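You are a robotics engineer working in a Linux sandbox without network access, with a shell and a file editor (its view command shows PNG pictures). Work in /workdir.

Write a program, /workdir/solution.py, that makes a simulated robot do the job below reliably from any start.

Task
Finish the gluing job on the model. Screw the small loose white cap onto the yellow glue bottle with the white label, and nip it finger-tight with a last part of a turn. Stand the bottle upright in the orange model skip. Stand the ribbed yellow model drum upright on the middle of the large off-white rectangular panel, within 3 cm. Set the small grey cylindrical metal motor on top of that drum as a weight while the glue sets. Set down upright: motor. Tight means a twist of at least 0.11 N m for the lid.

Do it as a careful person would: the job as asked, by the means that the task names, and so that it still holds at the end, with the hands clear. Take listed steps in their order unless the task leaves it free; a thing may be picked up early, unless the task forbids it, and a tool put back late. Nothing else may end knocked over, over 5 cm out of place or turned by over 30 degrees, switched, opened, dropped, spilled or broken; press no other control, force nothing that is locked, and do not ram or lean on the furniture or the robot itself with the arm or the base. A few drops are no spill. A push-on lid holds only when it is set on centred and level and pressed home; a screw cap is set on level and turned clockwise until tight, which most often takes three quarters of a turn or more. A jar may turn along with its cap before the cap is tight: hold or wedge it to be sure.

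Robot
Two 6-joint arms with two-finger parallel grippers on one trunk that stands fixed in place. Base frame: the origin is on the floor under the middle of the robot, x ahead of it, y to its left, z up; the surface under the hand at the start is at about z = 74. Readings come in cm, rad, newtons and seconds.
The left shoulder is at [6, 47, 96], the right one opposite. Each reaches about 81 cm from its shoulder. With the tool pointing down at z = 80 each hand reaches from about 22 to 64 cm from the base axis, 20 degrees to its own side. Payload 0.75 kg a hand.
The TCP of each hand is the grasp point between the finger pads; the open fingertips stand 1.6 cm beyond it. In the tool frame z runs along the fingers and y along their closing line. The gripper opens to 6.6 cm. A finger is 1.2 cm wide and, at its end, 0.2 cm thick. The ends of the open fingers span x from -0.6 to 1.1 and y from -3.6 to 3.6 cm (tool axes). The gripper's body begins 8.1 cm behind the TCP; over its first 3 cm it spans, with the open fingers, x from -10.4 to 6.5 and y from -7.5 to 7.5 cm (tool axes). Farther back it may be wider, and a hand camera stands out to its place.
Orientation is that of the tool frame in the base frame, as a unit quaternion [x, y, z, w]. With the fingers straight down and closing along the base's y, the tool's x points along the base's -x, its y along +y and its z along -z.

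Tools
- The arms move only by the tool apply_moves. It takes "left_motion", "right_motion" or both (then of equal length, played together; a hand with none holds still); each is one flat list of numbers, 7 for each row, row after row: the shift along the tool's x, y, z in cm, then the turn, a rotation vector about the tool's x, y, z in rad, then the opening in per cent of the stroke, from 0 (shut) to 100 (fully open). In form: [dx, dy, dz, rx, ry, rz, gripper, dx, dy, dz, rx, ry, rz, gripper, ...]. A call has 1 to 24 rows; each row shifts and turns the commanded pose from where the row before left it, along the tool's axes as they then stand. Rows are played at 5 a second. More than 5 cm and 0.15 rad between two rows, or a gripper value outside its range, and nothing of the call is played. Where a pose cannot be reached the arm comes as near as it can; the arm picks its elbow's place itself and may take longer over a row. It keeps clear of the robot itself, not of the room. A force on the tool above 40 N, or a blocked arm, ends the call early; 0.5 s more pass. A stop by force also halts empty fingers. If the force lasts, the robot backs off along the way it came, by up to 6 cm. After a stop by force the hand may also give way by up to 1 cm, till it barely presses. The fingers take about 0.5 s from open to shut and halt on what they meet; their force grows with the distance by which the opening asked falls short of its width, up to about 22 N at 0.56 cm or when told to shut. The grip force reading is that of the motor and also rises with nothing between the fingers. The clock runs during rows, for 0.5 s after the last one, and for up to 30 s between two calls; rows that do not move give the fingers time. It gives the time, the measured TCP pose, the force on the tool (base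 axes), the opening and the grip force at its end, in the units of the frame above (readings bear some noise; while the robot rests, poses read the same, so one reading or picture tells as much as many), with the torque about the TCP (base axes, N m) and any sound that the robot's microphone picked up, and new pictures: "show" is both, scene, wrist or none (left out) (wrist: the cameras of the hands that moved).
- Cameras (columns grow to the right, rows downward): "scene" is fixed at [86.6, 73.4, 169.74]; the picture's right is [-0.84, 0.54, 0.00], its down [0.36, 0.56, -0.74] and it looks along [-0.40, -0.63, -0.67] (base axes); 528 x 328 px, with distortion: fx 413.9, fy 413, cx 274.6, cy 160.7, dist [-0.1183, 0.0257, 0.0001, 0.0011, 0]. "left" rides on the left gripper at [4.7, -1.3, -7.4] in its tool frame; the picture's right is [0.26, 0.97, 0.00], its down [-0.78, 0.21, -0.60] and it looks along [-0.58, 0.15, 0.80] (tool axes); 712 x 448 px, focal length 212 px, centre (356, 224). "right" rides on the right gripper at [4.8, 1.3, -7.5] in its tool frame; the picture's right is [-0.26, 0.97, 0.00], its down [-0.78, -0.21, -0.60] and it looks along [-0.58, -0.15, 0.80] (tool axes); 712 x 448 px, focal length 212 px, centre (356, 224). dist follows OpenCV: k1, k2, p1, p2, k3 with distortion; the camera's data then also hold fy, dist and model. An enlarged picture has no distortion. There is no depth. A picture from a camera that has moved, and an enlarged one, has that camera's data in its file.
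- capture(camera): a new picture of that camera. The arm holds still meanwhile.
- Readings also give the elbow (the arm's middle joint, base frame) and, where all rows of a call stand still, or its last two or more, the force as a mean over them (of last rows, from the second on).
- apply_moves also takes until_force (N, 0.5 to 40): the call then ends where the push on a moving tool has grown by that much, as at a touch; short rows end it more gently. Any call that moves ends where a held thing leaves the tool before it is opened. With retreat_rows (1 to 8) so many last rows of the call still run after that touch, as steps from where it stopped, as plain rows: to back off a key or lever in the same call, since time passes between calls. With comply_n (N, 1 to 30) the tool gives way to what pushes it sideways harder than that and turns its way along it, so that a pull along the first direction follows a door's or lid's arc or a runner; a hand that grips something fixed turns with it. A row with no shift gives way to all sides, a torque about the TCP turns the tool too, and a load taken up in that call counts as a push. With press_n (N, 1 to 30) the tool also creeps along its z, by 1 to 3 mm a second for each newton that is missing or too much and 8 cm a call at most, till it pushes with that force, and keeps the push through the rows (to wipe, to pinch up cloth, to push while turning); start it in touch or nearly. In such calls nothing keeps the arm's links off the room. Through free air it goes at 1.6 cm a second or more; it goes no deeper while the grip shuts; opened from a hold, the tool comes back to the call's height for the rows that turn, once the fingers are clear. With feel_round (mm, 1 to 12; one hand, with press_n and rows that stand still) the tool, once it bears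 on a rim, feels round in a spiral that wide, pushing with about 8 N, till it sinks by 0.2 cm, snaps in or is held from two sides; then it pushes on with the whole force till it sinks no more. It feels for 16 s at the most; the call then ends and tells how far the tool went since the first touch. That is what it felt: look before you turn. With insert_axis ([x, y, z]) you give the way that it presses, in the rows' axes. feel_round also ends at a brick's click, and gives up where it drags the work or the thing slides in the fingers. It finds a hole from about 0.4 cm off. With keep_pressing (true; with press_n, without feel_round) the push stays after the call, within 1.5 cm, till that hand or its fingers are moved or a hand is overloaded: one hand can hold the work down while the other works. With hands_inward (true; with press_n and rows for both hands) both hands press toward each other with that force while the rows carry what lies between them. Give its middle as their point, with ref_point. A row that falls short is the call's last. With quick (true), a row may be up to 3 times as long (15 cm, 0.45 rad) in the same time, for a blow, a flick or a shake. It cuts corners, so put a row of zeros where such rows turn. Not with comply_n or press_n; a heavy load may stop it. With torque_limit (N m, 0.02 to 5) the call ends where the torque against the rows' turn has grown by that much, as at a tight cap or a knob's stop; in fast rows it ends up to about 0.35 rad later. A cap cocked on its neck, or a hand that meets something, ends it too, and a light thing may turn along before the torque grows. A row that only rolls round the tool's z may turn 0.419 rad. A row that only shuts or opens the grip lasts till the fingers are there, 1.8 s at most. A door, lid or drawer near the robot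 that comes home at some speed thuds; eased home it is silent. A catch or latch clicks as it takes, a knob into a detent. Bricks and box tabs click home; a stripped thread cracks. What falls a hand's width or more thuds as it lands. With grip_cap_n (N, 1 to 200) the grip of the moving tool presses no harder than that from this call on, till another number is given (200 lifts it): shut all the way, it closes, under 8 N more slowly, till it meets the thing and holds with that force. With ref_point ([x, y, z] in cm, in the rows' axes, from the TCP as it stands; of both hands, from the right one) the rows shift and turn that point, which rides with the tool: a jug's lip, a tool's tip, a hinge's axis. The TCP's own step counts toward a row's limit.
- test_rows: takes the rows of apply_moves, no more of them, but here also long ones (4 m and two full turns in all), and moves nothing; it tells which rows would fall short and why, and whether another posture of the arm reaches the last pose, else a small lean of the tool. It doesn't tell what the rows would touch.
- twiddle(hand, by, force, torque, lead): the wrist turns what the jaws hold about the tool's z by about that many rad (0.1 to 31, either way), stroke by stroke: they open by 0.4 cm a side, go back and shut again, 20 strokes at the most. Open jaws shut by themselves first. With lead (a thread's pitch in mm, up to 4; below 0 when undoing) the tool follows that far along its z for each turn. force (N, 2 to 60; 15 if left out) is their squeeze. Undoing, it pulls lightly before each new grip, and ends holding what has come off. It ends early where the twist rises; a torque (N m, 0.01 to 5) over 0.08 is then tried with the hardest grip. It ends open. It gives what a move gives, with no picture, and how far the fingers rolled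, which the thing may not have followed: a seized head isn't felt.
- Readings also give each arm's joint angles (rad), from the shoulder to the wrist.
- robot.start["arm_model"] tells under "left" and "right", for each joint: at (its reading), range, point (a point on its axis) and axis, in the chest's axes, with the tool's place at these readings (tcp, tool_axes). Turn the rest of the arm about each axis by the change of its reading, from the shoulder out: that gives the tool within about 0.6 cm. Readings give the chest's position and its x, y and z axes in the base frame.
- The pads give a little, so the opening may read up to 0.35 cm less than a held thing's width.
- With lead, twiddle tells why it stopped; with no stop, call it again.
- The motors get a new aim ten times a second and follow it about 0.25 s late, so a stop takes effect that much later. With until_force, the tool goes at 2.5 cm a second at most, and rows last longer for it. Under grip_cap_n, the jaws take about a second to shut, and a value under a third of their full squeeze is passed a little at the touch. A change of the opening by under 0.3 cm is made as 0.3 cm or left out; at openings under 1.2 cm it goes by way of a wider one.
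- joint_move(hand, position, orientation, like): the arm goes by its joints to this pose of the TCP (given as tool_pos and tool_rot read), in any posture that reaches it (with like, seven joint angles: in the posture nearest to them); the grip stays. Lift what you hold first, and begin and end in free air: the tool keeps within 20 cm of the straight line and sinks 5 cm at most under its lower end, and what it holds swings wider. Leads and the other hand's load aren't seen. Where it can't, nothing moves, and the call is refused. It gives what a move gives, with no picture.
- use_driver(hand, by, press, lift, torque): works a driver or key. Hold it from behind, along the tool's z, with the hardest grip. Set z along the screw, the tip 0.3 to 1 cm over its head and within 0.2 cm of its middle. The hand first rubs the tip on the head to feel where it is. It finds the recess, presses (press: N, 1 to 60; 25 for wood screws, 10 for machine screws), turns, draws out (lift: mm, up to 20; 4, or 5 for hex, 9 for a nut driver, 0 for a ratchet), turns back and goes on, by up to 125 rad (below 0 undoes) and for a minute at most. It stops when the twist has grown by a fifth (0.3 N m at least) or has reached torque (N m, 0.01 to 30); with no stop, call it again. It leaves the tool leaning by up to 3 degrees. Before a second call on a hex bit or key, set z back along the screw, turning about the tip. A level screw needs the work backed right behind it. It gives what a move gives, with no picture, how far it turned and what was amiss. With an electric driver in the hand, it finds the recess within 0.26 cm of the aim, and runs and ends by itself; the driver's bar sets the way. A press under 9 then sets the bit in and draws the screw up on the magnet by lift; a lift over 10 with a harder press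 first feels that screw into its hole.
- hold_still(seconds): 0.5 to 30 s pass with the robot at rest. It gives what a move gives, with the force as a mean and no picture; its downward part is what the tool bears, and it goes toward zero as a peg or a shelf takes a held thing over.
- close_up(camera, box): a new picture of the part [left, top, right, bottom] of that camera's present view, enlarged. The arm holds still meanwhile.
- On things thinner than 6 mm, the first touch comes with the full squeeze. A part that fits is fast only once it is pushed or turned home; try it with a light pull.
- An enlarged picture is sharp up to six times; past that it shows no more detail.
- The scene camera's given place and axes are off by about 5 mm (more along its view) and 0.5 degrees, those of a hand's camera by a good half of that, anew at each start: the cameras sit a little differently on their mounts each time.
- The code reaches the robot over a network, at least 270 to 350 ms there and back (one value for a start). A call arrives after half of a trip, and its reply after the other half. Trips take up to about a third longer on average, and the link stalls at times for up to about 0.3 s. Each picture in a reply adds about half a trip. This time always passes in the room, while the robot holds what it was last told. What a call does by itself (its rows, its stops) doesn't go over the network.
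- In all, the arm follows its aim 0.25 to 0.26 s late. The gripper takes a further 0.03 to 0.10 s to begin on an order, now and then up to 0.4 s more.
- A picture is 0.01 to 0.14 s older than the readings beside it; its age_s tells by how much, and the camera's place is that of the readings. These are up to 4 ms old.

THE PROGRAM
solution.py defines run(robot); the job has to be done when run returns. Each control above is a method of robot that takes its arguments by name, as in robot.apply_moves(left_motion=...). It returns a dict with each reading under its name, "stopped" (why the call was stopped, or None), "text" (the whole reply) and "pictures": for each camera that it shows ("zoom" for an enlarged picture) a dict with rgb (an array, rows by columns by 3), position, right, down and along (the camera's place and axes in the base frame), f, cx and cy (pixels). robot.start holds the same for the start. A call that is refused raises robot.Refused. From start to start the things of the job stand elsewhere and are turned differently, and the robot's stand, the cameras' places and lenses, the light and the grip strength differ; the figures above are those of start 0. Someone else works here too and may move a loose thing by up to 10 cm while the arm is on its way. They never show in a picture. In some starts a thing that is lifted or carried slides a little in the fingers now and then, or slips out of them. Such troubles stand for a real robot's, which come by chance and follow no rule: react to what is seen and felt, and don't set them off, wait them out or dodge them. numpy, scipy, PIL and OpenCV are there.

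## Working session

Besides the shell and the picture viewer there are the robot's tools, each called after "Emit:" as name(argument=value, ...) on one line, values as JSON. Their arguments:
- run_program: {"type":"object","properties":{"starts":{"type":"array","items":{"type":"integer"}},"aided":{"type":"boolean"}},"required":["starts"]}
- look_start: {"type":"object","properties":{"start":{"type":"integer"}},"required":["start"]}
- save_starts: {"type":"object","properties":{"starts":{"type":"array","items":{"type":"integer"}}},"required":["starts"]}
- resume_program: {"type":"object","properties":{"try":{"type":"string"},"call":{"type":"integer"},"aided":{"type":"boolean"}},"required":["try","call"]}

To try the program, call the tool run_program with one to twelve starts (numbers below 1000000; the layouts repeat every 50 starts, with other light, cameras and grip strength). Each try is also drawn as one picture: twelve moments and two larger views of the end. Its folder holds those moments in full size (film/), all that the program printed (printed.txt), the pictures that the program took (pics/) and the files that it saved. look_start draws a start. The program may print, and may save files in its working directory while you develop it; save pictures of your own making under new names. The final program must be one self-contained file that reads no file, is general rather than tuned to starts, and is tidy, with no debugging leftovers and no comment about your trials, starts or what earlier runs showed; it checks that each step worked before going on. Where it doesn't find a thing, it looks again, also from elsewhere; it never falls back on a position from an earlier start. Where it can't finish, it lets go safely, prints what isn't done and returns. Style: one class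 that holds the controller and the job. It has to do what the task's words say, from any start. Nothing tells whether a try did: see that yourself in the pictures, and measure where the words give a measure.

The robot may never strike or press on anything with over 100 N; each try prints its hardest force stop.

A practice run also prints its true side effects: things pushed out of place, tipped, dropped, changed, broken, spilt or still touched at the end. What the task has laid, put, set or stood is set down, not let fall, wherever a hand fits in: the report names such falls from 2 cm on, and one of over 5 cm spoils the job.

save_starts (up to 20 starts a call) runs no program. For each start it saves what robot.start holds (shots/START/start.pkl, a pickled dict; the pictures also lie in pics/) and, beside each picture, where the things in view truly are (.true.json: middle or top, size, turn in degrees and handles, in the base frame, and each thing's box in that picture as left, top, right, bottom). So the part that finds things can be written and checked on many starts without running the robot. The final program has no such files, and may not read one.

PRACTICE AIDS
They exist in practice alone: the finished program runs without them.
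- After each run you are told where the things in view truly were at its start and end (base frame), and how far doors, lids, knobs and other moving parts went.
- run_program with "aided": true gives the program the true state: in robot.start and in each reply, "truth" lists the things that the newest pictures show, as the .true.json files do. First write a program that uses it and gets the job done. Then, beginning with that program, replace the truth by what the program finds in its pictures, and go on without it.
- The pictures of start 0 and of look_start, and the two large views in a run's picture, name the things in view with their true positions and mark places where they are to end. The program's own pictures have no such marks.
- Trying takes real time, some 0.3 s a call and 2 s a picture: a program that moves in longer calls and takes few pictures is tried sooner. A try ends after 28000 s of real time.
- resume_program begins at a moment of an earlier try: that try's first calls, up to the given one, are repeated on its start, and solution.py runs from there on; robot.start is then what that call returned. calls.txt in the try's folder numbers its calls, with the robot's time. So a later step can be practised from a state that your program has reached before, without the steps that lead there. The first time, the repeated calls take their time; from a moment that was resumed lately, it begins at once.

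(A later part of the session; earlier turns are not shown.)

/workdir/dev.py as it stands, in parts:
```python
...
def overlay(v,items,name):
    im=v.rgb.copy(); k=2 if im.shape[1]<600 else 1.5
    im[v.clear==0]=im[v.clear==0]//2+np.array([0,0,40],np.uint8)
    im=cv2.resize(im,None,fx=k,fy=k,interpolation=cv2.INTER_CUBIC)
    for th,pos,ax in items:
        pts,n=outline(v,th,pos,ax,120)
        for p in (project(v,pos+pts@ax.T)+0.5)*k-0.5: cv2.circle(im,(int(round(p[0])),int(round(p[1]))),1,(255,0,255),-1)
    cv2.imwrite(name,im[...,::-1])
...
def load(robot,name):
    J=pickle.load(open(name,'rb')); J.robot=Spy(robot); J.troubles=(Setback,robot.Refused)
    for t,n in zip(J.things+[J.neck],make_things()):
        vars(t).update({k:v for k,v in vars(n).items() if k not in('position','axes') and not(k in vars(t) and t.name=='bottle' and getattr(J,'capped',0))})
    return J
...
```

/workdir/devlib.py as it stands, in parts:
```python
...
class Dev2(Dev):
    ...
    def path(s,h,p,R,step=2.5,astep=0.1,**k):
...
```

Emit:
run_program(starts=[136,137,138,139,150,151,152,153,154,155], aided=true)

```text
start 136: the program ran to its end; ended at 374 s after 214 calls; force stops 0; side effects: none; picture: runs/064_start136/film.png
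truly, at the start (base frame, cm): glue bottle middle [43.0, -11.4, 78.9], turned 48.0 degrees; model skip middle [53.0, -19.5, 76.3], turned 0.0 degrees; yellow model drum middle [27.3, -2.6, 77.1], turned 173.0 degrees; spare floor panel middle [33.9, 15.4, 74.4], turned 111.0 degrees; drive motor middle [23.8, -9.8, 76.8], turned -145.0 degrees; lid middle [44.0, 2.0, 74.8], turned -90.0 degrees; model timber middle [61.0, -27.5, 74.7], turned -104.0 degrees; model timber middle [58.5, -33.8, 74.7], turned -85.0 degrees; cup of nuts middle [65.5, -18.5, 77.0], turned -90.0 degrees; stray screw middle [48.0, 15.5, 74.2], turned -35.0 degrees; model timber middle [60.0, -36.0, 74.7], turned -86.0 degrees; spare wheel middle [52.0, -44.5, 75.1], turned -90.0 degrees; yellow duster middle [62.3, -4.4, 74.0], its own corners [[52.3, 6.0, 74.1], [51.7, -13.8, 74.1], [71.6, -14.4, 74.2], [72.2, 5.3, 74.1]], 100% lying open
truly, at the end (base frame, cm): glue bottle middle [52.8, -19.4, 79.3], turned 35.0 degrees; model skip middle [53.0, -19.5, 76.3], turned 0.0 degrees; yellow model drum middle [34.2, 15.1, 77.9], turned -169.0 degrees; spare floor panel middle [33.9, 15.4, 74.4], turned 111.0 degrees; drive motor middle [34.2, 15.1, 83.9], turned -63.0 degrees; stray screw middle [46.4, 34.3, 74.2], turned -111.0 degrees; spare wheel middle [52.0, -44.5, 75.1], turned -90.0 degrees; stray screw middle [48.2, -25.7, 74.2], turned -106.0 degrees; loading ramp middle [52.0, 47.7, 74.6], turned -90.0 degrees; lid middle [52.8, -19.4, 83.7], turned -158.0 degrees; far cab door middle [39.9, -74.5, 89.9], turned to 0.0 degrees (shut 0.0, open 80.0); stray screw middle [48.0, 15.5, 74.2], turned -35.0 degrees; model timber middle [58.5, -33.8, 74.7], turned -85.0 degrees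; truck front wheels middle [31.2, -76.5, 78.3], turned to -0.0 degrees (shut 0.0, open 360.0); model timber middle [60.0, -36.0, 74.7], turned -86.0 degrees; model truck middle [31.2, -95.7, 88.5], turned -90.0 degrees
truly, parts that move: near cab door turns from 0 (shut) to 80 (open) degrees: 0 at the start, 0 to 0 on the way, 0 at the end; truck front wheels turns from 0 (shut) to 360 (open) degrees: -0 at the start, -0 to -0 on the way, -0 at the end; far cab door turns from 0 (shut) to 80 (open) degrees: 0 at the start, 0 to 0 on the way, 0 at the end
cap r l20 c1.0 [44.  2.]>[ 42. -24.] | set_cap_on@80 | tighten@113 cap-338 bottle0 T0.49 | bottle r l0 c0.0 [ 43. -12.]>[ 52. -20.] | drum l l0 c0.0 [27. -3.]>[33. 15.] | motor l l28 c2.5 [ 23. -10.]>[33. 15.] | take_stock@214
open: []

start 137: the program ran to its end; ended at 418 s after 246 calls; force stops 0; side effects: none; picture: runs/064_start137/film.png
truly, at the start (base frame, cm): glue bottle middle [36.5, -3.3, 78.9], turned 101.0 degrees; model skip middle [53.0, -14.5, 76.3], turned 0.0 degrees; yellow model drum middle [34.3, -22.1, 77.1], turned -85.0 degrees; spare floor panel middle [29.9, 17.9, 74.4], turned 64.0 degrees; drive motor middle [42.6, 11.9, 76.8], turned -43.0 degrees; lid middle [44.0, 7.0, 74.8], turned -90.0 degrees; stray screw middle [49.1, -33.1, 74.2], turned 20.0 degrees; stray screw middle [48.0, 20.5, 74.2], turned -35.0 degrees; model timber middle [58.5, -28.8, 74.7], turned -85.0 degrees; model timber middle [61.0, -22.5, 74.7], turned -104.0 degrees; spare wheel middle [52.0, -39.5, 75.1], turned -90.0 degrees; model timber middle [60.0, -31.0, 74.7], turned -86.0 degrees; cup of nuts middle [65.5, -13.5, 77.0], turned -90.0 degrees; yellow duster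 middle [62.3, 0.6, 74.0], its own corners [[52.3, 11.0, 74.1], [51.7, -8.8, 74.1], [71.6, -9.4, 74.2], [72.2, 10.3, 74.1]], 100% lying open; paint brush middle [61.4, 14.1, 74.5], turned 5.0 degrees; model pallet middle [62.5, -40.5, 74.5], turned -99.0 degrees
truly, at the end (base frame, cm): glue bottle middle [52.9, -14.4, 79.3], turned 82.0 degrees; model skip middle [53.0, -14.5, 76.3], turned 0.0 degrees; yellow model drum middle [30.0, 17.7, 77.9], turned -53.0 degrees; spare floor panel middle [29.9, 17.9, 74.4], turned 64.0 degrees; drive motor middle [30.1, 17.8, 83.9], turned -50.0 degrees; near cab door middle [22.5, -69.5, 89.9], turned to 0.0 degrees (shut 0.0, open 80.0); far cab door middle [39.9, -69.5, 89.9], turned to 0.0 degrees (shut 0.0, open 80.0); stray screw middle [49.1, -33.1, 74.2], turned 20.0 degrees; spare wheel middle [52.0, -39.5, 75.1], turned -90.0 degrees; truck front wheels middle [31.2, -71.5, 78.3], turned to -0.0 degrees (shut 0.0, open 360.0); model truck middle [31.2, -90.7, 88.5], turned -90.0 degrees; green battery middle [53.0, -50.0, 75.0], turned -86.0 degrees; loading ramp middle [52.0, 52.7, 74.6], turned -90.0 degrees; stray screw middle [48.0, 20.5, 74.2], turned -35.0 degrees; stray screw middle [48.2, -20.7, 74.2], turned -106.0 degrees; lid middle [52.9, -14.4, 83.7], turned 137.0 degrees
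truly, parts that move: far cab door turns from 0 (shut) to 80 (open) degrees: 0 at the start, 0 to 0 on the way, 0 at the end; truck front wheels turns from 0 (shut) to 360 (open) degrees: -0 at the start, -0 to -0 on the way, -0 at the end; near cab door turns from 0 (shut) to 80 (open) degrees: 0 at the start, 0 to 0 on the way, 0 at the end
cap r l35 c6.0 [43.  7.]>[ 32. -12.] | set_cap_on@84 | tighten@119 cap-270 bottle2 T0.57 | bottle r l10 c0.5 [36. -3.]>[ 52. -14.] | drum r l0 c0.0 [ 33. -22.]>[30.  2.] | drum l l0 c0.0 [30.  2.]>[29. 18.] | motor l l0 c0.0 [42. 12.]>[29. 18.] | take_stock@246
open: []

start 138: the program ran to its end; ended at 417 s after 239 calls; force stops 0; side effects: none; picture: runs/064_start138/film.png
truly, at the start (base frame, cm): glue bottle middle [47.9, -9.3, 78.9], turned -125.0 degrees; model skip middle [58.0, -19.5, 76.3], turned 0.0 degrees; yellow model drum middle [36.1, -3.1, 77.1], turned 0.0 degrees; spare floor panel middle [32.9, 20.6, 74.4], turned -163.0 degrees; drive motor middle [32.6, -11.1, 76.8], turned -34.0 degrees; lid middle [49.0, 2.0, 74.8], turned -90.0 degrees; stray screw middle [53.0, 15.5, 74.2], turned -35.0 degrees; spare wheel middle [57.0, -44.5, 75.1], turned -90.0 degrees; model timber middle [63.5, -33.8, 74.7], turned -85.0 degrees; model timber middle [66.0, -27.5, 74.7], turned -104.0 degrees; model timber middle [65.0, -36.0, 74.7], turned -86.0 degrees; cup of nuts middle [70.5, -18.5, 77.0], turned -90.0 degrees; model pallet middle [67.5, -45.5, 74.5], turned -99.0 degrees; green battery middle [58.0, -55.0, 75.0], turned -86.0 degrees; paint brush middle [66.4, 9.1, 74.5], turned 5.0 degrees
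truly, at the end (base frame, cm): glue bottle middle [57.9, -19.4, 79.3], turned -154.0 degrees; model skip middle [58.0, -19.5, 76.3], turned 0.0 degrees; yellow model drum middle [33.0, 20.5, 77.9], turned 14.0 degrees; spare floor panel middle [32.9, 20.6, 74.4], turned -163.0 degrees; drive motor middle [32.9, 20.5, 83.9], turned -13.0 degrees; near cab door middle [27.5, -74.5, 89.9], turned to 0.0 degrees (shut 0.0, open 80.0); stray screw middle [51.4, 34.3, 74.2], turned -111.0 degrees; far cab door middle [44.9, -74.5, 89.9], turned to 0.0 degrees (shut 0.0, open 80.0); spare wheel middle [57.0, -44.5, 75.1], turned -90.0 degrees; stray screw middle [53.2, -25.7, 74.2], turned -106.0 degrees; loading ramp middle [57.0, 47.7, 74.6], turned -90.0 degrees; lid middle [57.9, -19.4, 83.7], turned -178.0 degrees; truck front wheels middle [36.2, -76.5, 78.3], turned to -0.0 degrees (shut 0.0, open 360.0)
truly, parts that move: far cab door turns from 0 (shut) to 80 (open) degrees: 0 at the start, 0 to 0 on the way, 0 at the end; truck front wheels turns from 0 (shut) to 360 (open) degrees: -0 at the start, -0 to -0 on the way, -0 at the end; near cab door turns from 0 (shut) to 80 (open) degrees: 0 at the start, 0 to 0 on the way, 0 at the end
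bottle r l0 c0.4 [48. -9.]>[30.  2.] | cap r l20 c2.0 [49.  2.]>[ 42. -14.] | set_cap_on@102 | tighten@135 cap-284 bottle-1 T0.46 | bottle r l10 c0.9 [30.  2.]>[ 58. -19.] | drum l l10 c0.5 [36. -3.]>[33. 21.] | motor l l20 c1.3 [ 32. -11.]>[32. 21.] | take_stock@239
open: []

start 139: the program ran to its end; ended at 434 s after 262 calls; force stops 0; side effects: none; picture: runs/064_start139/film.png
truly, at the start (base frame, cm): glue bottle middle [41.5, -6.7, 78.9], turned -96.0 degrees; model skip middle [58.0, -19.5, 76.3], turned 0.0 degrees; yellow model drum middle [44.3, -25.3, 77.1], turned 36.0 degrees; spare floor panel middle [39.7, 16.5, 74.4], turned -45.0 degrees; drive motor middle [27.7, -10.4, 76.8], turned 167.0 degrees; lid middle [49.0, 2.0, 74.8], turned -90.0 degrees; stray screw middle [53.0, 15.5, 74.2], turned -35.0 degrees; stray screw middle [54.1, -38.1, 74.2], turned 20.0 degrees; spare wheel middle [57.0, -44.5, 75.1], turned -90.0 degrees; model timber middle [63.5, -33.8, 74.7], turned -85.0 degrees; model timber middle [65.0, -36.0, 74.7], turned -86.0 degrees; model timber middle [66.0, -27.5, 74.7], turned -104.0 degrees; paint brush middle [66.4, 9.1, 74.5], turned 5.0 degrees; green battery middle [58.0, -55.0, 75.0], turned -86.0 degrees; cup of nuts middle [70.5, -18.5, 77.0], turned -90.0 degrees; yellow duster middle [67.3, -4.4, 74.0], its own corners [[57.3, 6.0, 74.1], [56.7, -13.8, 74.1], [76.6, -14.4, 74.2], [77.2, 5.3, 74.1]], 100% lying open
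truly, at the end (base frame, cm): glue bottle middle [58.2, -19.3, 79.3], turned -118.0 degrees; model skip middle [58.0, -19.5, 76.3], turned 0.0 degrees; yellow model drum middle [39.8, 16.3, 77.9], turned 84.0 degrees; spare floor panel middle [39.7, 16.5, 74.4], turned -45.0 degrees; drive motor middle [39.6, 16.4, 83.9], turned -150.0 degrees; near cab door middle [27.5, -74.5, 89.9], turned to 0.0 degrees (shut 0.0, open 80.0); stray screw middle [51.4, 34.3, 74.2], turned -111.0 degrees; far cab door middle [44.9, -74.5, 89.9], turned to 0.0 degrees (shut 0.0, open 80.0); spare wheel middle [57.0, -44.5, 75.1], turned -90.0 degrees; stray screw middle [53.2, -25.7, 74.2], turned -106.0 degrees; loading ramp middle [57.0, 47.7, 74.6], turned -90.0 degrees; lid middle [58.2, -19.3, 83.7], turned -31.0 degrees; truck front wheels middle [36.2, -76.5, 78.3], turned to -0.0 degrees (shut 0.0, open 360.0); model truck middle [36.2, -95.7, 88.5], turned -90.0 degrees; green battery middle [58.0, -55.0, 75.0], turned -86.0 degrees
truly, parts that move: near cab door turns from 0 (shut) to 80 (open) degrees: 0 at the start, 0 to 0 on the way, 0 at the end; far cab door turns from 0 (shut) to 80 (open) degrees: 0 at the start, 0 to 0 on the way, 0 at the end; truck front wheels turns from 0 (shut) to 360 (open) degrees: -0 at the start, -0 to -0 on the way, -0 at the end
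cap r l28 c4.9 [49.  3.]>[ 36. -14.] | set_cap_on@87 | tighten@127 cap-273 bottle-1 T0.41 | bottle r l10 c0.5 [42. -6.]>[ 58. -19.] | drum r l0 c0.0 [ 45. -25.]>[34.  0.] | drum l l0 c0.0 [34.  0.]>[40. 17.] | motor l l10 c1.2 [ 28. -10.]>[40. 17.] | take_stock@262
open: []

start 150: the program ran to its end; ended at 459 s after 245 calls; force stops 0; side effects: none; picture: runs/064_start150/film.png
truly, at the start (base frame, cm): glue bottle middle [37.6, -4.4, 78.9], turned -98.0 degrees; model skip middle [58.0, -19.5, 76.3], turned 0.0 degrees; yellow model drum middle [49.9, -6.7, 77.1], turned -100.0 degrees; spare floor panel middle [42.2, 15.5, 74.4], turned -7.0 degrees; drive motor middle [31.9, 3.3, 76.8], turned -26.0 degrees; lid middle [49.0, 2.0, 74.8], turned -90.0 degrees; paint brush middle [66.4, 9.1, 74.5], turned 5.0 degrees
truly, at the end (base frame, cm): glue bottle middle [57.8, -19.4, 79.3], turned -126.0 degrees; model skip middle [58.0, -19.5, 76.3], turned 0.0 degrees; yellow model drum middle [42.0, 15.0, 77.9], turned -156.0 degrees; spare floor panel middle [42.2, 15.5, 74.4], turned -7.0 degrees; drive motor middle [41.9, 15.0, 83.9], turned -8.0 degrees; near cab door middle [27.5, -74.5, 89.9], turned to 0.0 degrees (shut 0.0, open 80.0); stray screw middle [51.4, 34.3, 74.2], turned -111.0 degrees; far cab door middle [44.9, -74.5, 89.9], turned to 0.0 degrees (shut 0.0, open 80.0); spare wheel middle [57.0, -44.5, 75.1], turned -90.0 degrees; stray screw middle [53.2, -25.7, 74.2], turned -106.0 degrees; loading ramp middle [57.0, 47.7, 74.6], turned -90.0 degrees; lid middle [57.8, -19.4, 83.7], turned 94.0 degrees; truck front wheels middle [36.2, -76.5, 78.3], turned to -0.0 degrees (shut 0.0, open 360.0); green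 battery middle [58.0, -55.0, 75.0], turned -86.0 degrees; model truck middle [36.2, -95.7, 88.5], turned -90.0 degrees
truly, parts that move: far cab door turns from 0 (shut) to 80 (open) degrees: 0 at the start, 0 to 0 on the way, 0 at the end; truck front wheels turns from 0 (shut) to 360 (open) degrees: -0 at the start, -0 to -0 on the way, -0 at the end; near cab door turns from 0 (shut) to 80 (open) degrees: 0 at the start, 0 to 0 on the way, 0 at the end
bottle r l0 c0.0 [37. -4.]>[30. -4.] | cap l l20 c1.1 [49.  2.]>[42.  4.] | set_cap_on@107 | tighten@143 cap-286 bottle-2 T0.51 | bottle r l10 c0.5 [30. -4.]>[ 58. -20.] | drum l l35 c3.1 [50. -7.]>[42. 16.] | motor l l0 c0.0 [32.  3.]>[42. 15.] | take_stock@245
open: []

start 151: the program ran to its end; ended at 467 s after 264 calls; force stops 0; side effects: none; picture: runs/064_start151/film.png
truly, at the start (base frame, cm): glue bottle middle [40.7, -6.3, 78.9], turned -88.0 degrees; model skip middle [58.0, -19.5, 76.3], turned 0.0 degrees; yellow model drum middle [29.2, -15.1, 77.1], turned 136.0 degrees; spare floor panel middle [39.3, 16.4, 74.4], turned -36.0 degrees; drive motor middle [47.0, -7.2, 76.8], turned -50.0 degrees; lid middle [49.0, 2.0, 74.8], turned -90.0 degrees; model timber middle [63.5, -33.8, 74.7], turned -85.0 degrees; model timber middle [66.0, -27.5, 74.7], turned -104.0 degrees; spare wheel middle [57.0, -44.5, 75.1], turned -90.0 degrees; model timber middle [65.0, -36.0, 74.7], turned -86.0 degrees; cup of nuts middle [70.5, -18.5, 77.0], turned -90.0 degrees; yellow duster middle [67.3, -4.4, 74.0], its own corners [[57.3, 6.0, 74.1], [56.7, -13.8, 74.1], [76.6, -14.4, 74.2], [77.2, 5.3, 74.1]], 100% lying open; stray screw middle [53.0, 15.5, 74.2], turned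 -35.0 degrees; model pallet middle [67.5, -45.5, 74.5], turned -99.0 degrees; green battery middle [58.0, -55.0, 75.0], turned -86.0 degrees
truly, at the end (base frame, cm): glue bottle middle [57.9, -19.3, 79.3], turned -95.0 degrees; model skip middle [58.0, -19.5, 76.3], turned 0.0 degrees; yellow model drum middle [39.8, 16.3, 77.9], turned 178.0 degrees; spare floor panel middle [39.3, 16.4, 74.4], turned -36.0 degrees; drive motor middle [39.8, 16.2, 83.9], turned -41.0 degrees; near cab door middle [27.5, -74.5, 89.9], turned to 0.0 degrees (shut 0.0, open 80.0); stray screw middle [53.2, -25.7, 74.2], turned -106.0 degrees; spare wheel middle [57.0, -44.5, 75.1], turned -90.0 degrees; loading ramp middle [57.0, 47.7, 74.6], turned -90.0 degrees; far cab door middle [44.9, -74.5, 89.9], turned to 0.0 degrees (shut 0.0, open 80.0); lid middle [57.9, -19.3, 83.7], turned 76.0 degrees; truck front wheels middle [36.2, -76.5, 78.3], turned to -0.0 degrees (shut 0.0, open 360.0); green battery middle [58.0, -55.0, 75.0], turned -86.0 degrees
truly, parts that move: near cab door turns from 0 (shut) to 80 (open) degrees: 0 at the start, 0 to 0 on the way, 0 at the end; far cab door turns from 0 (shut) to 80 (open) degrees: 0 at the start, 0 to 0 on the way, 0 at the end; truck front wheels turns from 0 (shut) to 360 (open) degrees: -0 at the start, -0 to -0 on the way, -0 at the end
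bottle r l20 c1.2 [40. -7.]>[32.  8.] | cap l l20 c1.1 [48.  1.]>[44. 24.] | set_cap_on@113 | tighten@149 cap-307 bottle0 T0.43 | bottle r l20 c1.1 [32.  8.]>[ 57. -20.] | drum l l28 c2.5 [ 29. -16.]>[38. 16.] | motor l l28 c2.6 [46. -8.]>[39. 16.] | take_stock@264
open: []

start 152: the program ran to its end; ended at 469 s after 273 calls; force stops 0; side effects: none; picture: runs/064_start152/film.png
truly, at the start (base frame, cm): glue bottle middle [42.5, -12.6, 78.9], turned 86.0 degrees; model skip middle [53.0, -19.5, 76.3], turned 0.0 degrees; yellow model drum middle [26.7, -9.9, 77.1], turned -1.0 degrees; spare floor panel middle [29.2, 17.5, 74.4], turned -56.0 degrees; drive motor middle [25.5, 0.5, 76.8], turned -162.0 degrees; lid middle [44.0, 2.0, 74.8], turned -90.0 degrees; stray screw middle [46.4, 34.3, 74.2], turned -111.0 degrees; paint brush middle [61.4, 9.1, 74.5], turned 5.0 degrees; paint stirrer middle [64.1, 13.4, 74.4], turned -10.0 degrees; yellow duster middle [62.3, -4.4, 74.0], its own corners [[52.3, 6.0, 74.1], [51.7, -13.8, 74.1], [71.6, -14.4, 74.2], [72.2, 5.3, 74.1]], 100% lying open
truly, at the end (base frame, cm): glue bottle middle [52.8, -19.4, 79.3], turned 64.0 degrees; model skip middle [53.0, -19.5, 76.3], turned 0.0 degrees; yellow model drum middle [29.4, 17.2, 77.9], turned 17.0 degrees; spare floor panel middle [29.2, 17.5, 74.4], turned -56.0 degrees; drive motor middle [29.5, 17.1, 83.9], turned -178.0 degrees; stray screw middle [46.4, 34.3, 74.2], turned -111.0 degrees; near cab door middle [22.5, -74.5, 89.9], turned to 0.0 degrees (shut 0.0, open 80.0); spare wheel middle [52.0, -44.5, 75.1], turned -90.0 degrees; stray screw middle [48.2, -25.7, 74.2], turned -106.0 degrees; loading ramp middle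 [52.0, 47.7, 74.6], turned -90.0 degrees; lid middle [52.8, -19.4, 83.7], turned -129.0 degrees; far cab door middle [39.9, -74.5, 89.9], turned to 0.0 degrees (shut 0.0, open 80.0); green battery middle [53.0, -55.0, 75.0], turned -86.0 degrees; model timber middle [58.5, -33.8, 74.7], turned -85.0 degrees; stray screw middle [48.0, 15.5, 74.2], turned -35.0 degrees; model timber middle [60.0, -36.0, 74.7], turned -86.0 degrees
truly, parts that move: near cab door turns from 0 (shut) to 80 (open) degrees: 0 at the start, 0 to 0 on the way, 0 at the end; far cab door turns from 0 (shut) to 80 (open) degrees: 0 at the start, 0 to 0 on the way, 0 at the end; truck front wheels turns from 0 (shut) to 360 (open) degrees: -0 at the start, -0 to -0 on the way, -0 at the end
cap r l20 c1.1 [43.  1.]>[ 38. -24.] | set_cap_on@81 | tighten@127 cap-290 bottle-8 T0.42 | bottle r l0 c0.0 [ 42. -13.]>[ 52. -20.] | drum l l10 c1.2 [ 26. -11.]>[28. 17.] | motor l l-12 c0.9 [25. -0.]>[28. 16.] | !! carry @201: the drum is not where it was | take_stock@233 | motor l l0 c0.0 [38. 20.]>[28. 16.] | take_stock@273
open: []

start 153: the program ran to its end; ended at 500 s after 267 calls; force stops 0; side effects: none; picture: runs/064_start153/film.png
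truly, at the start (base frame, cm): glue bottle middle [39.7, -16.7, 78.9], turned -26.0 degrees; model skip middle [50.1, -16.8, 76.3], turned 12.0 degrees; yellow model drum middle [45.5, -28.3, 77.1], turned 31.0 degrees; spare floor panel middle [45.3, 24.5, 74.4], turned -180.0 degrees; drive motor middle [35.9, 10.4, 76.8], turned -97.0 degrees; spare wheel middle [57.0, -44.5, 75.1], turned -90.0 degrees; model timber middle [63.5, -33.8, 74.7], turned -85.0 degrees; model timber middle [65.0, -36.0, 74.7], turned -86.0 degrees; lid middle [49.0, 2.0, 74.8], turned -90.0 degrees; model timber middle [66.0, -27.5, 74.7], turned -104.0 degrees; green battery middle [58.0, -55.0, 75.0], turned -86.0 degrees; model pallet middle [67.5, -45.5, 74.5], turned -99.0 degrees; far cab door middle [44.9, -74.5, 89.9], turned to 0.0 degrees (shut 0.0, open 80.0); cup of nuts middle [70.5, -18.5, 77.0], turned -90.0 degrees; blue model drum middle [79.5, -35.0, 77.1], turned -90.0 degrees; near cab door middle [27.5, -74.5, 89.9], turned to 0.0 degrees (shut 0.0, open 80.0)
truly, at the end (base frame, cm): glue bottle middle [49.9, -16.7, 79.3], turned -32.0 degrees; model skip middle [50.1, -16.8, 76.3], turned 12.0 degrees; yellow model drum middle [45.4, 24.4, 77.9], turned 83.0 degrees; spare floor panel middle [45.3, 24.5, 74.4], turned -180.0 degrees; drive motor middle [45.5, 24.5, 83.9], turned -76.0 degrees; near cab door middle [27.5, -74.5, 89.9], turned to 0.0 degrees (shut 0.0, open 80.0); lid middle [49.9, -16.7, 83.7], turned -22.0 degrees; stray screw middle [51.4, 34.3, 74.2], turned -111.0 degrees; far cab door middle [44.9, -74.5, 89.9], turned to 0.0 degrees (shut 0.0, open 80.0); spare wheel middle [57.0, -44.5, 75.1], turned -90.0 degrees; loading ramp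 middle [57.0, 47.7, 74.6], turned -90.0 degrees; truck front wheels middle [36.2, -76.5, 78.3], turned to -0.0 degrees (shut 0.0, open 360.0); green battery middle [58.0, -55.0, 75.0], turned -86.0 degrees
truly, parts that move: far cab door turns from 0 (shut) to 80 (open) degrees: 0 at the start, 0 to 0 on the way, 0 at the end; near cab door turns from 0 (shut) to 80 (open) degrees: 0 at the start, 0 to 0 on the way, 0 at the end; truck front wheels turns from 0 (shut) to 360 (open) degrees: -0 at the start, -0 to -0 on the way, -0 at the end
cap r l28 c2.4 [49.  2.]>[ 32. -26.] | set_cap_on@84 | tighten@118 cap-282 bottle0 T0.66 | bottle r l0 c0.0 [ 40. -17.]>[ 50. -17.] | drum r l0 c0.0 [ 45. -28.]>[32.  2.] | !! pick_up @152: the drum has been moved | take_stock@174 | drum r l0 c0.0 [ 40. -24.]>[32.  2.] | drum l l0 c0.0 [32.  2.]>[45. 25.] | motor l l0 c0.0 [36. 10.]>[45. 25.] | take_stock@267
open: []

start 154: the program ran to its end; ended at 370 s after 220 calls; force stops 0; side effects: none; picture: runs/064_start154/film.png
truly, at the start (base frame, cm): glue bottle middle [44.5, -6.7, 78.9], turned -143.0 degrees; model skip middle [58.0, -14.5, 76.3], turned 0.0 degrees; yellow model drum middle [34.2, -14.2, 77.1], turned -84.0 degrees; spare floor panel middle [35.8, 13.9, 74.4], turned 0.0 degrees; drive motor middle [29.8, 3.0, 76.8], turned -177.0 degrees; lid middle [49.0, 7.0, 74.8], turned -90.0 degrees
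truly, at the end (base frame, cm): glue bottle middle [57.4, -14.5, 79.3], turned -157.0 degrees; model skip middle [58.0, -14.5, 76.3], turned 0.0 degrees; yellow model drum middle [35.8, 13.8, 77.9], turned -67.0 degrees; spare floor panel middle [35.8, 13.9, 74.4], turned 0.0 degrees; drive motor middle [35.5, 14.0, 83.9], turned -163.0 degrees; near cab door middle [27.5, -69.5, 89.9], turned to 0.0 degrees (shut 0.0, open 80.0); far cab door middle [44.9, -69.5, 89.9], turned to 0.0 degrees (shut 0.0, open 80.0); stray screw middle [51.4, 39.3, 74.2], turned -111.0 degrees; truck front wheels middle [36.2, -71.5, 78.3], turned to -0.0 degrees (shut 0.0, open 360.0); model truck middle [36.2, -90.7, 88.5], turned -90.0 degrees; stray screw middle [54.1, -33.1, 74.2], turned 20.0 degrees; spare wheel middle [57.0, -39.5, 75.1], turned -90.0 degrees; green battery middle [58.0, -50.0, 75.0], turned -86.0 degrees; stray screw middle [53.2, -20.7, 74.2], turned -106.0 degrees; stray screw middle [53.0, 20.5, 74.2], turned -35.0 degrees; loading ramp middle [57.0, 52.7, 74.6], turned -90.0 degrees
truly, parts that move: near cab door turns from 0 (shut) to 80 (open) degrees: 0 at the start, 0 to 0 on the way, 0 at the end; far cab door turns from 0 (shut) to 80 (open) degrees: 0 at the start, 0 to 0 on the way, 0 at the end; truck front wheels turns from 0 (shut) to 360 (open) degrees: -0 at the start, -0 to -0 on the way, -0 at the end
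cap r l35 c4.1 [49.  7.]>[ 44. -18.] | set_cap_on@81 | tighten@113 cap-275 bottle0 T0.53 | bottle r l20 c1.1 [45. -6.]>[ 58. -14.] | drum l l28 c2.2 [ 34. -14.]>[36. 14.] | motor l l0 c0.0 [30.  3.]>[36. 14.] | take_stock@220
open: []

start 155: the program ran to its end; ended at 471 s after 275 calls; force stops 0; side effects: none; picture: runs/064_start155/film.png
truly, at the start (base frame, cm): glue bottle middle [47.2, -13.7, 78.9], turned 155.0 degrees; model skip middle [58.0, -24.5, 76.3], turned 0.0 degrees; yellow model drum middle [44.1, -27.5, 77.1], turned -90.0 degrees; spare floor panel middle [41.5, 17.3, 74.4], turned 81.0 degrees; drive motor middle [32.8, -4.2, 76.8], turned -74.0 degrees; lid middle [49.0, -3.0, 74.8], turned -90.0 degrees; stray screw middle [54.1, -43.1, 74.2], turned 20.0 degrees; paint brush middle [66.4, 4.1, 74.5], turned 5.0 degrees
truly, at the end (base frame, cm): glue bottle middle [57.8, -24.5, 79.3], turned 140.0 degrees; model skip middle [58.0, -24.5, 76.3], turned 0.0 degrees; yellow model drum middle [41.8, 17.3, 77.9], turned 5.0 degrees; spare floor panel middle [41.5, 17.3, 74.4], turned 81.0 degrees; drive motor middle [41.8, 17.2, 83.9], turned -53.0 degrees; stray screw middle [51.4, 29.3, 74.2], turned -111.0 degrees; stray screw middle [53.2, -30.7, 74.2], turned -106.0 degrees; lid middle [57.8, -24.5, 83.7], turned -83.0 degrees; loading ramp middle [57.0, 42.7, 74.6], turned -90.0 degrees; near cab door middle [27.5, -79.5, 89.9], turned to 0.0 degrees (shut 0.0, open 80.0); spare wheel middle [57.0, -49.5, 75.1], turned -90.0 degrees
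truly, parts that move: near cab door turns from 0 (shut) to 80 (open) degrees: 0 at the start, 0 to 0 on the way, 0 at the end
cap r l10 c2.0 [49. -4.]>[ 36. -22.] | set_cap_on@87 | tighten@120 cap-275 bottle-1 T0.45 | bottle r l0 c0.5 [ 47. -15.]>[ 58. -25.] | drum r l0 c0.3 [ 44. -28.]>[32.  2.] | drum l l0 c0.0 [32.  2.]>[41. 16.] | !! pick_up @187: the drum has been moved | take_stock@208 | drum l l0 c0.8 [38. -1.]>[41. 16.] | motor l l10 c0.5 [32. -5.]>[41. 17.] | take_stock@275
open: []
```

```bash
cd /workdir && ls runs/064_start152 | head -30; grep -n "== transfer motor" -A60 runs/064_start152/log.txt | cut -c1-230 | head -110
```

```text
J022.pkl
J046.pkl
J139.pkl
J159.pkl
J187.pkl
J201.pkl
J233.pkl
J251.pkl
calls.txt
film
film.png
last201.pkl
log.txt
pics
printed.txt
solution.py
140:== transfer motor   drum call 187 t 328.3
141-   motor l l-12 c0.9 [25. -0.]>[28. 16.]
142-== pick_up motor  call 187 t 328.3
143-  look 33 call 191 left [24.8  -0.67 83.84] shift [ 0.03  0.07 -0.14] 0.3deg
144-    seen motor [24.54 -0.44 74.  ] d [-0.01 -0.  ] true [25.5, 0.5, 76.8]
145-  look 34 call 193 left [24.71 -0.6  79.19] shift [ 0.05 -0.03  0.11] 0.2deg
146-    seen motor [24.54 -0.43 74.  ] d [0. 0.] true [25.5, 0.5, 76.8]
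147-      truth 196 drive motor [25.5, 0.5, 76.8] > [25.4, 0.6, 78.1] tilt 0
148-  look 35 call 197 left [24.68 -0.54 79.65] shift [0.   0.01 0.03] 0.0deg
149-    load motor [-0.59  0.02  4.3 ] d [-0.02  0.02  0.02] tilt [0.28 0.17] z 75.33 true [75.3, 80.9] 0 score 0.94 w 3.63 all [0.96, 0.94]
150-== carry   drum call 197 t 344.1
151-      truth 198 drive motor [25.4, 0.6, 78.1] > [27.8, 11.7, 86.2] tilt 0
152-  look 36 call 199 left [26.98 10.55 87.71] shift [-0.02  0.01 -0.04] 0.0deg
153-    load motor [-0.59  0.02  4.3 ] d [0. 0. 0.] tilt [-0.18 -0.11] z 83.38 true [83.4, 89.0] 0 score 0.20 w 3.63 all [0.68, 0.66, 0.66, 0.31, 0.16, 0.2]
154-      truth 200 drive motor [27.8, 11.7, 86.2] > [29.2, 17.2, 86.7] tilt 0
155-  look 37 call 201 left [28.37 16.07 88.15] shift [ 0.02  0.04 -0.06] 0.1deg
156-    load motor [-0.59  0.02  4.3 ] d [0. 0. 0.] tilt [-0.44  0.11] z 83.82 true [83.8, 89.5] 0 score 0.27 w 3.63 all [0.78, 0.77, 0.78, 0.5, 0.22, 0.27]
157-!! carry @201: the drum is not where it was
158-Traceback (most recent call last):
159-  File "/workdir/dev.py", line 101, in g
160-    try: r=f(self,*a,**k)
161-           ~^^^^^^^^^^^^^
162-  File "/workdir/job.py", line 1200, in carry
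163-    return self.watch(arm, *needed)
164-           ~~~~~~~~~~^^^^^^^^^^^^^^
165-  File "/workdir/dev.py", line 67, in watch
166-    try: m=w0(self,arm,*needed)
167-           ~~^^^^^^^^^^^^^^^^^^
168-  File "/workdir/job.py", line 1111, in watch
169-    raise Setback(f"the {thing.name} is not where it was")
170-job.Setback: the drum is not where it was
171-Setback: the drum is not where it was
172-saved J201.pkl at call 201
173-== take_stock  call 201 t 351.0
174-== put_aside left call 202 t 353.9
175-== carry   call 202 t 353.9
176-      truth 203 drive motor [29.3, 17.3, 86.7] > [38.9, 20.8, 78.4] tilt 1
177-  look 38 call 204 left [38.1  19.71 79.91] shift [-0.01 -0.05  0.06] 0.1deg
178-    load motor [-0.59  0.04  4.28] d [-0.    0.02 -0.02] tilt [0.04 0.6 ] z 75.60 true [75.6, 81.2] 1 score 0.93 w 3.63 all [0.96, 0.93]
179-== set_down   call 204 t 356.7
180-  look 39 call 206 left [38.21 19.72 79.03] shift [-0.02  0.    0.03] 0.1deg
181-    load motor [-0.59  0.04  4.29] d [0. 0. 0.] tilt [-0.07  0.09] z 74.71 true [74.7, 80.3] 0 score 0.95 w 3.63 all [0.95, 0.95]
182-  look 40 call 211 left [38.3  19.68 83.81] shift [-0.06  0.02 -0.01] 0.1deg
183-    seen motor [38.03 19.9  74.  ] d [-0.01 -0.04] true [39.1, 20.8, 76.8]
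184-  look 41 call 215 left [ 27.34   9.17 101.07] shift [ 0.09 -0.04 -0.02] 0.2deg
185-  look 42 call 217 left [ 35.91  23.87 102.04] shift [-0.08  0.08 -0.02] 0.1deg
186-  look 43 call 219 left [ 44.11  11.07 101.68] shift [ 0.   -0.09  0.03] 0.1deg
187-  look 44 call 222 right [ 27.31  -9.06 101.09] shift [ 0.05 -0.07  0.01] 0.2deg
188-  look 45 call 224 right [ 35.82 -24.02 102.09] shift [-0.01 -0.05 -0.05] 0.1deg
189-  look 46 call 226 right [ 43.98 -10.97 101.4 ] shift [-0.09  0.05  0.  ] 0.1deg
190-saved J233.pkl at call 233
191-== deliver motor call 233 t 401.4
192:== transfer motor   drum call 233 t 401.4
193-   motor l l0 c0.0 [38. 20.]>[28. 16.]
194-== pick_up motor  call 233 t 401.4
195-  look 47 call 236 left [38.18 19.66 83.95] shift [-0.01  0.04 -0.1 ] 0.2deg
196-    seen motor [38.03 19.9  74.  ] d [-0.01 -0.  ] true [39.1, 20.8, 76.8]
197-  look 48 call 238 left [38.22 19.81 79.18] shift [ 0.03 -0.02  0.08] 0.2deg
198-    seen motor [38.03 19.92 74.  ] d [0.   0.02] true [39.1, 20.8, 76.8]
199-      truth 241 drive motor [39.2, 20.8, 76.8] > [39.4, 20.7, 78.6] tilt 0
200-  look 49 call 242 left [38.34 19.76 80.09] shift [ 0.01 -0.01 -0.01] 0.1deg
201-    load motor [0.1  0.02 4.26] d [-0.02  0.02 -0.05] tilt [-0.55 -0.84] z 75.83 true [75.8, 81.4] 0 score 0.93 w 3.63 all [0.93, 0.93]
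202-== carry   drum call 242 t 418.1
203-      truth 243 drive motor [39.4, 20.7, 78.6] > [29.5, 17.4, 86.4] tilt 1
204-  look 50 call 244 left [28.45 16.33 87.92] shift [-0.04 -0.03 -0.  ] 0.2deg
205-    load motor [0.08 0.02 4.25] d [-0.02  0.01 -0.01] tilt [ 0.1  -0.13] z 83.68 true [83.5, 89.3] 1 score 0.87 w 3.63 all [0.87, 0.87]
206-    seen drum [28.35 16.3  74.8 ] d [ 0.04 -0.02] true [29.4, 17.3, 77.9]
207-== set_down   call 244 t 421.6
208-      truth 245 drive motor [29.5, 17.4, 86.4] > [29.5, 17.1, 84.6] tilt 1
209-  look 51 call 246 left [28.53 16.06 86.08] shift [ 0.01  0.03 -0.03] 0.1deg
210-    load motor [0.1  0.01 4.24] d [ 0.02 -0.01 -0.  ] tilt [0.16 0.1 ] z 81.85 true [81.7, 87.4] 1 score 0.83 w 3.63 all [0.84, 0.83]
211-  look 52 call 251 left [28.51 15.86 91.14] shift [-0.06 -0.1   0.1 ] 0.3deg
212-    seen motor [28.44 16.19 81.1 ] d [ 0.05 -0.03] true [29.5, 17.1, 83.9]
213-saved J251.pkl at call 251
214-== take_stock  call 251 t 431.2
215-  look 53 call 255 left [ 27.29   9.18 101.2 ] shift [ 0.11  0.07 -0.08] 0.5deg
216-  look 54 call 257 left [ 35.75  24.   101.97] shift [-0.    0.05  0.02] 0.1deg
217-  look 55 call 259 left [ 44.19  10.96 101.95] shift [ 0.02 -0.06 -0.04] 0.1deg
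218-  look 56 call 262 right [ 27.31  -8.92 101.  ] shift [ 0.09  0.   -0.02] 0.1deg
219-  look 57 call 264 right [ 35.71 -24.18 102.06] shift [ 0.01 -0.05  0.02] 0.2deg
220-  look 58 call 266 right [ 44.06 -10.88 101.62] shift [-0.03  0.02  0.  ] 0.1deg
```

```bash
cd /workdir && cat src/h_job.py
```

```text
    def survey(self, views):
        """Find all things in the views; a tall one may have fallen over. Gives those that were not found."""
        lost = []
        for thing in self.things:
            fit = self.find(thing, views)
            if thing.position is not None and thing.height > 2 * thing.half[0]:
                if fit is None or (fit.score < SURE and norm(fit.position - thing.position) > 1.5):
                    fit = best_of([fit, self.search(thing, views, lying=True)], FAIR)
            if fit is None:
                lost.append(thing)
            else:
                thing.position, thing.axes = fit.position, fit.axes
        return lost

    def loose_things(self):
        return [thing for thing in self.things if all(thing is not arm.held for arm in self.arms)]

    def watch(self, arm, *needed):
        """Look from a hand and bring up to date how it holds its load and where the things in view stand.
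        The needed things have to be seen, and none may have been moved."""
        view = self.look(arm)
        if arm.held is not None:
            self.measure_load(arm, view)
        for thing in self.loose_things():
            wanted, fit = any(thing is other for other in needed), self.find(thing, [view], thing.position)
            if fit is None and wanted:
                raise Setback(f"the {thing.name} is not where it was")
            moved = fit is not None and norm(fit.position - thing.position) > 1.5
            if wanted or (moved and fit.score > SURE and view.matched):
                thing.position, thing.axes = fit.position, fit.axes
                if moved:
                    raise Setback(f"the {thing.name} has been moved")

    def watch_load(self, arm):
        """Look on the way; a load that has slid in the fingers is not carried on."""
        before = arm.load
        self.watch(arm)
        if norm(arm.load - before) > 0.8:
            raise Setback(f"the {arm.held.name} has slid in the fingers")

    def measure_load(self, arm, view):
        """Measure how a thing sits between the fingers: it may have swung about the pads, and if it has slid
        toward their tips, sideways too. Against a background of its own colour only a clear change counts."""
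        thing, (position, axes) = arm.held, self.pose(arm)
        if not self.grips(arm, thing):
            raise Setback(f"the {thing.name} has slipped out of the fingers")
        thing.position, thing.axes = position + axes @ arm.load, axes @ arm.load_axes

        def doubt(sideways):
            spread = np.zeros((6, 6))
            spread[:3, :3], spread[3:, 3:] = axes * [0.4, 0.1, 0.4], axes * [sideways, 0.08, 0.02]
            spread[:3, 3:] = np.cross(spread[3:, 3:].T, thing.position - position - axes @ PAD_POINT).T
            return spread @ spread.T
        kept = fit_outline([view], thing, thing.position, thing.axes, 0.02 * doubt(0.02), 0.2)
        slides = (0.0,) if kept.score > SURE else np.arange(0, thing.height - arm.grasp.height + 1.2, 0.7)
        fits = [fit_outline([view], thing, thing.position - slide * UP, thing.axes, doubt(0.1 if slide else 0.02), 0.6)
                for slide in slides]
        fit = best_of(fits, min(SURE, max(FAIR, kept.score) + CLEARLY))
        if fit is not None:
            thing.position, thing.axes = fit.position, fit.axes
            arm.load, arm.load_axes = (fit.position - position) @ axes, axes.T @ fit.axes

    def grips(self, arm, thing):
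        return arm.opening == 0 and abs(arm.width - 2 * thing.half[0]) < 0.6

    # Handling things

    def grip(self, arm, thing, position, axes, tolerance=0.15):
        """Bring the open fingers exactly to a pose, and shut them on a thing."""
        self.settle(arm, position, axes, tolerance)
        if norm(self.pose(arm)[0] - position) > 0.8:
            raise Setback(f"the {arm.name} hand does not get to the {thing.name}")
        self.set_opening(arm, 0.0)
        if not self.grips(arm, thing):
            raise Setback(f"the fingers have missed the {thing.name}")

    def reach_for(self, thing, grasp):
        """Put the open fingers round a thing, and shut them."""
        arm = grasp.arm
        position, axes = grasp_pose(grasp, grip_spot(thing))
        hover = hover_height(thing, grasp) * UP
        arm.opening = grasp.width
        self.travel(arm, position + hover, axes)
        self.watch(arm, thing)
        position, axes = grasp_pose(grasp, grip_spot(thing))
        self.settle(arm, position + hover, axes, 0.4)
        self.move(arm, (position + 0.8 * UP, axes), step=1.5)
        self.watch(arm, thing)
        self.grip(arm, thing, *grasp_pose(grasp, grip_spot(thing)))

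    def pick_up(self, thing, grasp):
        arm = grasp.arm
        self.reach_for(thing, grasp)
        position, axes = self.pose(arm)
        arm.held, arm.grasp = thing, grasp
        arm.load, arm.load_axes = (thing.position - position) @ axes, axes.T @ thing.axes
        arm.load[1] = 0.0
        self.move(arm, (position + (CARRY_HEIGHT + 0.3) * UP, axes), step=1.0, touch=True)
        self.watch_load(arm)

    def carry_pose(self, grasp, foot, swing):
        """The tool's pose at which its load is upright at a place."""
        arm = grasp.arm
        axes = tool_axes(bearing(arm, foot) + swing, grasp.lean)
        axes = turn(np.cross(axes @ arm.load_axes[:, 2], UP)) @ axes
        return foot - axes @ arm.load, axes

    def carry(self, grasp, goal, *needed):
        """Carry the load to above a goal, round the other things rather than over them, and look on the
        way. goal is a function, as each look may correct it."""
        arm = grasp.arm
        for _ in range(10):
            path = self.carry_path(grasp, goal())
            self.move(arm, *path[:7])
            if len(path) <= 7:
                return self.watch(arm, *needed)
            self.watch_load(arm)
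        raise Setback(f"the {arm.held.name} did not get to its place")

    def carry_path(self, grasp, goal):
        arm = grasp.arm
        ground = [heights + EXTRA_HEIGHT * (heights > BENCH_Z) for heights in self.ground_for(arm)]
        start, axes, points = arm.held.position, self.pose(arm)[1], points_with_load(arm)
        swing = wrap(math.atan2(-axes[0, 1], axes[1, 1]) - bearing(arm, start))
        detours = norm(self.spots - on_bench(start)) + norm(self.spots - on_bench(goal)) - norm((goal - start)[:2])
        best = None
        for via in [(start + goal) / 2, *self.spots[(detours > 0.5) & (detours < 10)][::3]]:
            corners = on_bench([start, via, goal])
            way = np.r_[0, np.cumsum(norm(np.diff(corners, axis=0)) + 1e-6)]
            stops = np.linspace(0, way[-1], int(max(way[-1] / 2, abs(grasp.swing - swing) / 0.15)) + 2)
            feet = np.array([np.interp(stops, way, column) for column in corners.T]).T
            poses = [self.carry_pose(grasp, foot, angle)
                     for foot, angle in zip(feet, np.linspace(swing, grasp.swing, len(feet)))]
            lifts = np.array([CARRY_HEIGHT - headroom(place + points @ turned.T, ground[int(2 < stop < way[-1] - 2)])
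                              for (place, turned), stop in zip(poses, stops)])
            lifts = ndimage.maximum_filter1d(lifts, 3)
            poses = [(place + lift * UP, turned) for (place, turned), lift in zip(poses, lifts)]
            cost = way[-1] * np.mean(1 + 0.1 * lifts ** 2) + 100 * any(strain(arm, *pose) == math.inf for pose in poses)
            if best is None or cost < best[0]:
                best = cost, poses
        return best[1]

    def set_down(self, grasp, foot):
        """Stand the load at a place below it, let go and rise."""
        arm = grasp.arm
        position, axes = self.carry_pose(grasp, foot, grasp.swing)
        self.settle(arm, np.r_[position[:2], self.pose(arm)[0][2]], axes, 0.3)
        self.move(arm, (position + 0.7 * UP, axes), step=1.5)
        self.measure_load(arm, self.look(arm))
        position, axes = self.carry_pose(grasp, foot, grasp.swing)
        self.settle(arm, position + 0.6 * UP, axes, 0.2)
        self.move(arm, (position - 0.3 * UP, axes), step=0.6, touch=True)
        self.leave_load(grasp, foot[2], np.eye(3))

    def leave_load(self, grasp, level, axes):
        """Let go of a load that rests with its foot at this level, rise, and see that it stays."""
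        arm, thing = grasp.arm, grasp.arm.held
        position, hand_axes = self.pose(arm)
        thing.position, thing.axes = np.r_[(position + hand_axes @ arm.load)[:2], level], axes
        self.let_go(arm, grasp.width, hover_height(thing, grasp))
        self.watch(arm, thing)

    def let_go(self, arm, width, rise):
        position, axes = self.pose(arm)
        arm.held = None
        self.relax(arm)
        self.set_opening(arm, width)
        self.move(arm, (position + rise * UP, axes), step=1.5, touch=True)

    def plan_transfer(self, thing, start, goal, ground=None):
        """The best pair of grasps, of one arm and one lean, that takes a thing from start to goal."""
        best = SimpleNamespace(cost=math.inf)
        ground = ground or self.ground(thing)
        for arm in self.arms:
            for lean in LEANS:
                cost = 3 * abs(lean)
                if cost >= best.cost:
                    break
                take = best_grasp(arm, thing, lean, start, ground)
                if cost + take.cost < best.cost:
                    leave = best_grasp(arm, thing, lean, goal, ground)
                    if cost + take.cost + leave.cost < best.cost:
                        best = SimpleNamespace(cost=cost + take.cost + leave.cost, take=take, leave=leave)
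        return best

    def transfer(self, thing, plan, goal, *needed):
        self.park(self.other(plan.take.arm))
        self.pick_up(thing, plan.take)
        self.carry(plan.leave, goal, *needed)
        self.set_down(plan.leave, goal())

    def deliver(self, thing):
        """Bring a thing to its goal, or to a place on the way from which another grasp takes it there."""
        start, goal = thing.position, self.goal(thing)
        for other, place in itertools.product(self.movable(thing), (start, goal)):
            if norm((other.position - place)[:2]) < other.half[0] + (place is goal) * (thing.half[0] + 0.7):
                return self.make_room(thing, ELBOW_ROOM, place)
        ground = self.ground(thing)
        best, stop = self.plan_transfer(thing, start, goal, ground), None
        cost = best.cost
        spots = self.free_spots(thing)[::2]
        detours = 0.03 * (norm(spots - start) + norm(spots - goal) - norm(goal - start))
        for index in np.argsort(detours):
            if RELAY_COST + detours[index] < cost and norm(spots[index] - start) > 3:
                first = self.plan_transfer(thing, start, spots[index], ground)
                total = RELAY_COST + detours[index] + first.cost
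                total += self.plan_transfer(thing, spots[index], goal, ground).cost if total < cost else 0
                if total < cost:
                    cost, best, stop = total, first, spots[index]
        if cost == math.inf:
            self.make_room(thing, ELBOW_ROOM, start, goal)
        elif stop is None:
            self.transfer(thing, best, lambda: self.goal(thing), self.carrier(thing))
        else:
            self.transfer(thing, best, lambda: stop)

    def movable(self, thing):
        """The things of the job that may be moved out of a thing's way."""
        return [other for other in self.things if other.round and other is not thing and other is not self.carrier(thing)
                and not lies(other.axes) and (self.carrier(other) is thing or not self.in_place(other))]

    def make_room(self, thing, room, *places):
        """Move away what stands nearest to the places at which a thing has to be handled."""
        def distance(points):
            return np.min([norm((points - place)[..., :2]) for place in places], axis=0)
        for other in sorted(self.movable(thing), key=lambda other: distance(other.position)):
            spots = self.free_spots(other)
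            spots = spots[distance(spots) > room]
            if distance(other.position) < room and len(spots):
                spots = spots[np.argsort(norm(spots - other.position))[:24:2]]
                plan, spot = min(((self.plan_transfer(other, other.position, spot), spot) for spot in spots),
                                 key=lambda option: option[0].cost + 0.03 * norm(option[1] - other.position))
                if plan.cost < math.inf:
                    return self.transfer(other, plan, lambda: spot)
        raise Setback(f"there is no room to move the {thing.name}")
```

```bash
cd /workdir && ls runs/064_start152/pics | sed -n 1,200p | tr '\n' ' ' | cut -c1-3000; grep -n "^20[01]\|^199" runs/064_start152/calls.txt | cut -c1-200
```

```text
000_left.json 000_left.png 000_right.json 000_right.png 000_scene.json 000_scene.png 005_left.json 005_left.png 008_left.json 008_left.png 010_left.json 010_left.png 014_right.json 014_right.png 017_right.json 017_right.png 019_right.json 019_right.png 022_zoom.json 022_zoom.png 023_zoom.json 023_zoom.png 024_zoom.json 024_zoom.png 025_zoom.json 025_zoom.png 026_zoom.json 026_zoom.png 027_zoom.json 027_zoom.png 031_right.json 031_right.png 033_right.json 033_right.png 039_right.json 039_right.png 042_right.json 042_right.png 044_right.json 044_right.png 047_right.json 047_right.png 049_right.json 049_right.png 056_right.json 056_right.png 062_left.json 062_left.png 070_left.json 070_left.png 073_left.json 073_left.png 081_right.json 081_right.png 083_right.json 083_right.png 088_right.json 088_right.png 090_right.json 090_right.png 093_right.json 093_right.png 095_right.json 095_right.png 168_right.json 168_right.png 171_right.json 171_right.png 175_right.json 175_right.png 177_right.json 177_right.png 180_right.json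 180_right.png 182_right.json 182_right.png 187_right.json 187_right.png 193_left.json 193_left.png 195_left.json 195_left.png 203_left.json 203_left.png 205_left.json 205_left.png 207_left.json 207_left.png 209_left.json 209_left.png 211_left.json 211_left.png 218_left.json 218_left.png 222_left.json 222_left.png 224_left.json 224_left.png 229_left.json 229_left.png 231_left.json 231_left.png 233_left.json 233_left.png 236_left.json 236_left.png 238_left.json 238_left.png 244_left.json 244_left.png 248_left.json 248_left.png 250_left.json 250_left.png 253_left.json 253_left.png 256_right.json 256_right.png 258_right.json 258_right.png 260_right.json 260_right.png 262_zoom.json 262_zoom.png 263_zoom.json 263_zoom.png 265_zoom.json 265_zoom.png 266_zoom.json 266_zoom.png 267_zoom.json 267_zoom.png 268_zoom.json 268_zoom.png 271_left.json 271_left.png 273_left.json 273_left.png 277_left.json 277_left.png 279_left.json 279_left.png 282_left.json 282_left.png 287_left.json 287_left.png 291_left.json 291_left.png 293_left.json 293_left.png 296_left.json 296_left.png 299_right.json 299_right.png 301_right.json 301_right.png 303_right.json 303_right.png 305_zoom.json 305_zoom.png 306_zoom.json 306_zoom.png 307_zoom.json 307_zoom.png 308_zoom.json 308_zoom.png 309_zoom.json 309_zoom.png 310_zoom.json 310_zoom.png 
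199:199 348.3 s capture
200:200 351.0 s apply_moves
201:201 351.3 s capture
```

```bash
cd /workdir && python - <<'E'
import sys,pickle,cv2,numpy as np
sys.path.insert(0,'.')
from dev import *
L=pickle.load(open('runs/064_start152/last201.pkl','rb'))
for a,f in L: print(a[1].name,a[2],f.position,round(float(f.score),2))
a,f=L[-1]
overlay(a[0][0],[(x[1],y.position,y.axes) for x,y in L[-2:]],'v/152.png')
E
```

```text
motor [28.19 16.31 82.42] [28.27 16.24 82.76] 0.5
motor [28.19 16.31 81.72] [28.31 16.21 81.74] 0.22
motor [28.19 16.31 81.02] [28.35 16.17 81.05] 0.27
panel [28.09 16.52 74.  ] [28.03 16.54 74.  ] 0.99
skip [ 51.9  -20.17  74.  ] [ 52.28 -20.32  74.  ] 0.67
drum [28.26 16.36 74.8 ] [28.3  16.35 74.8 ] 0.0
```

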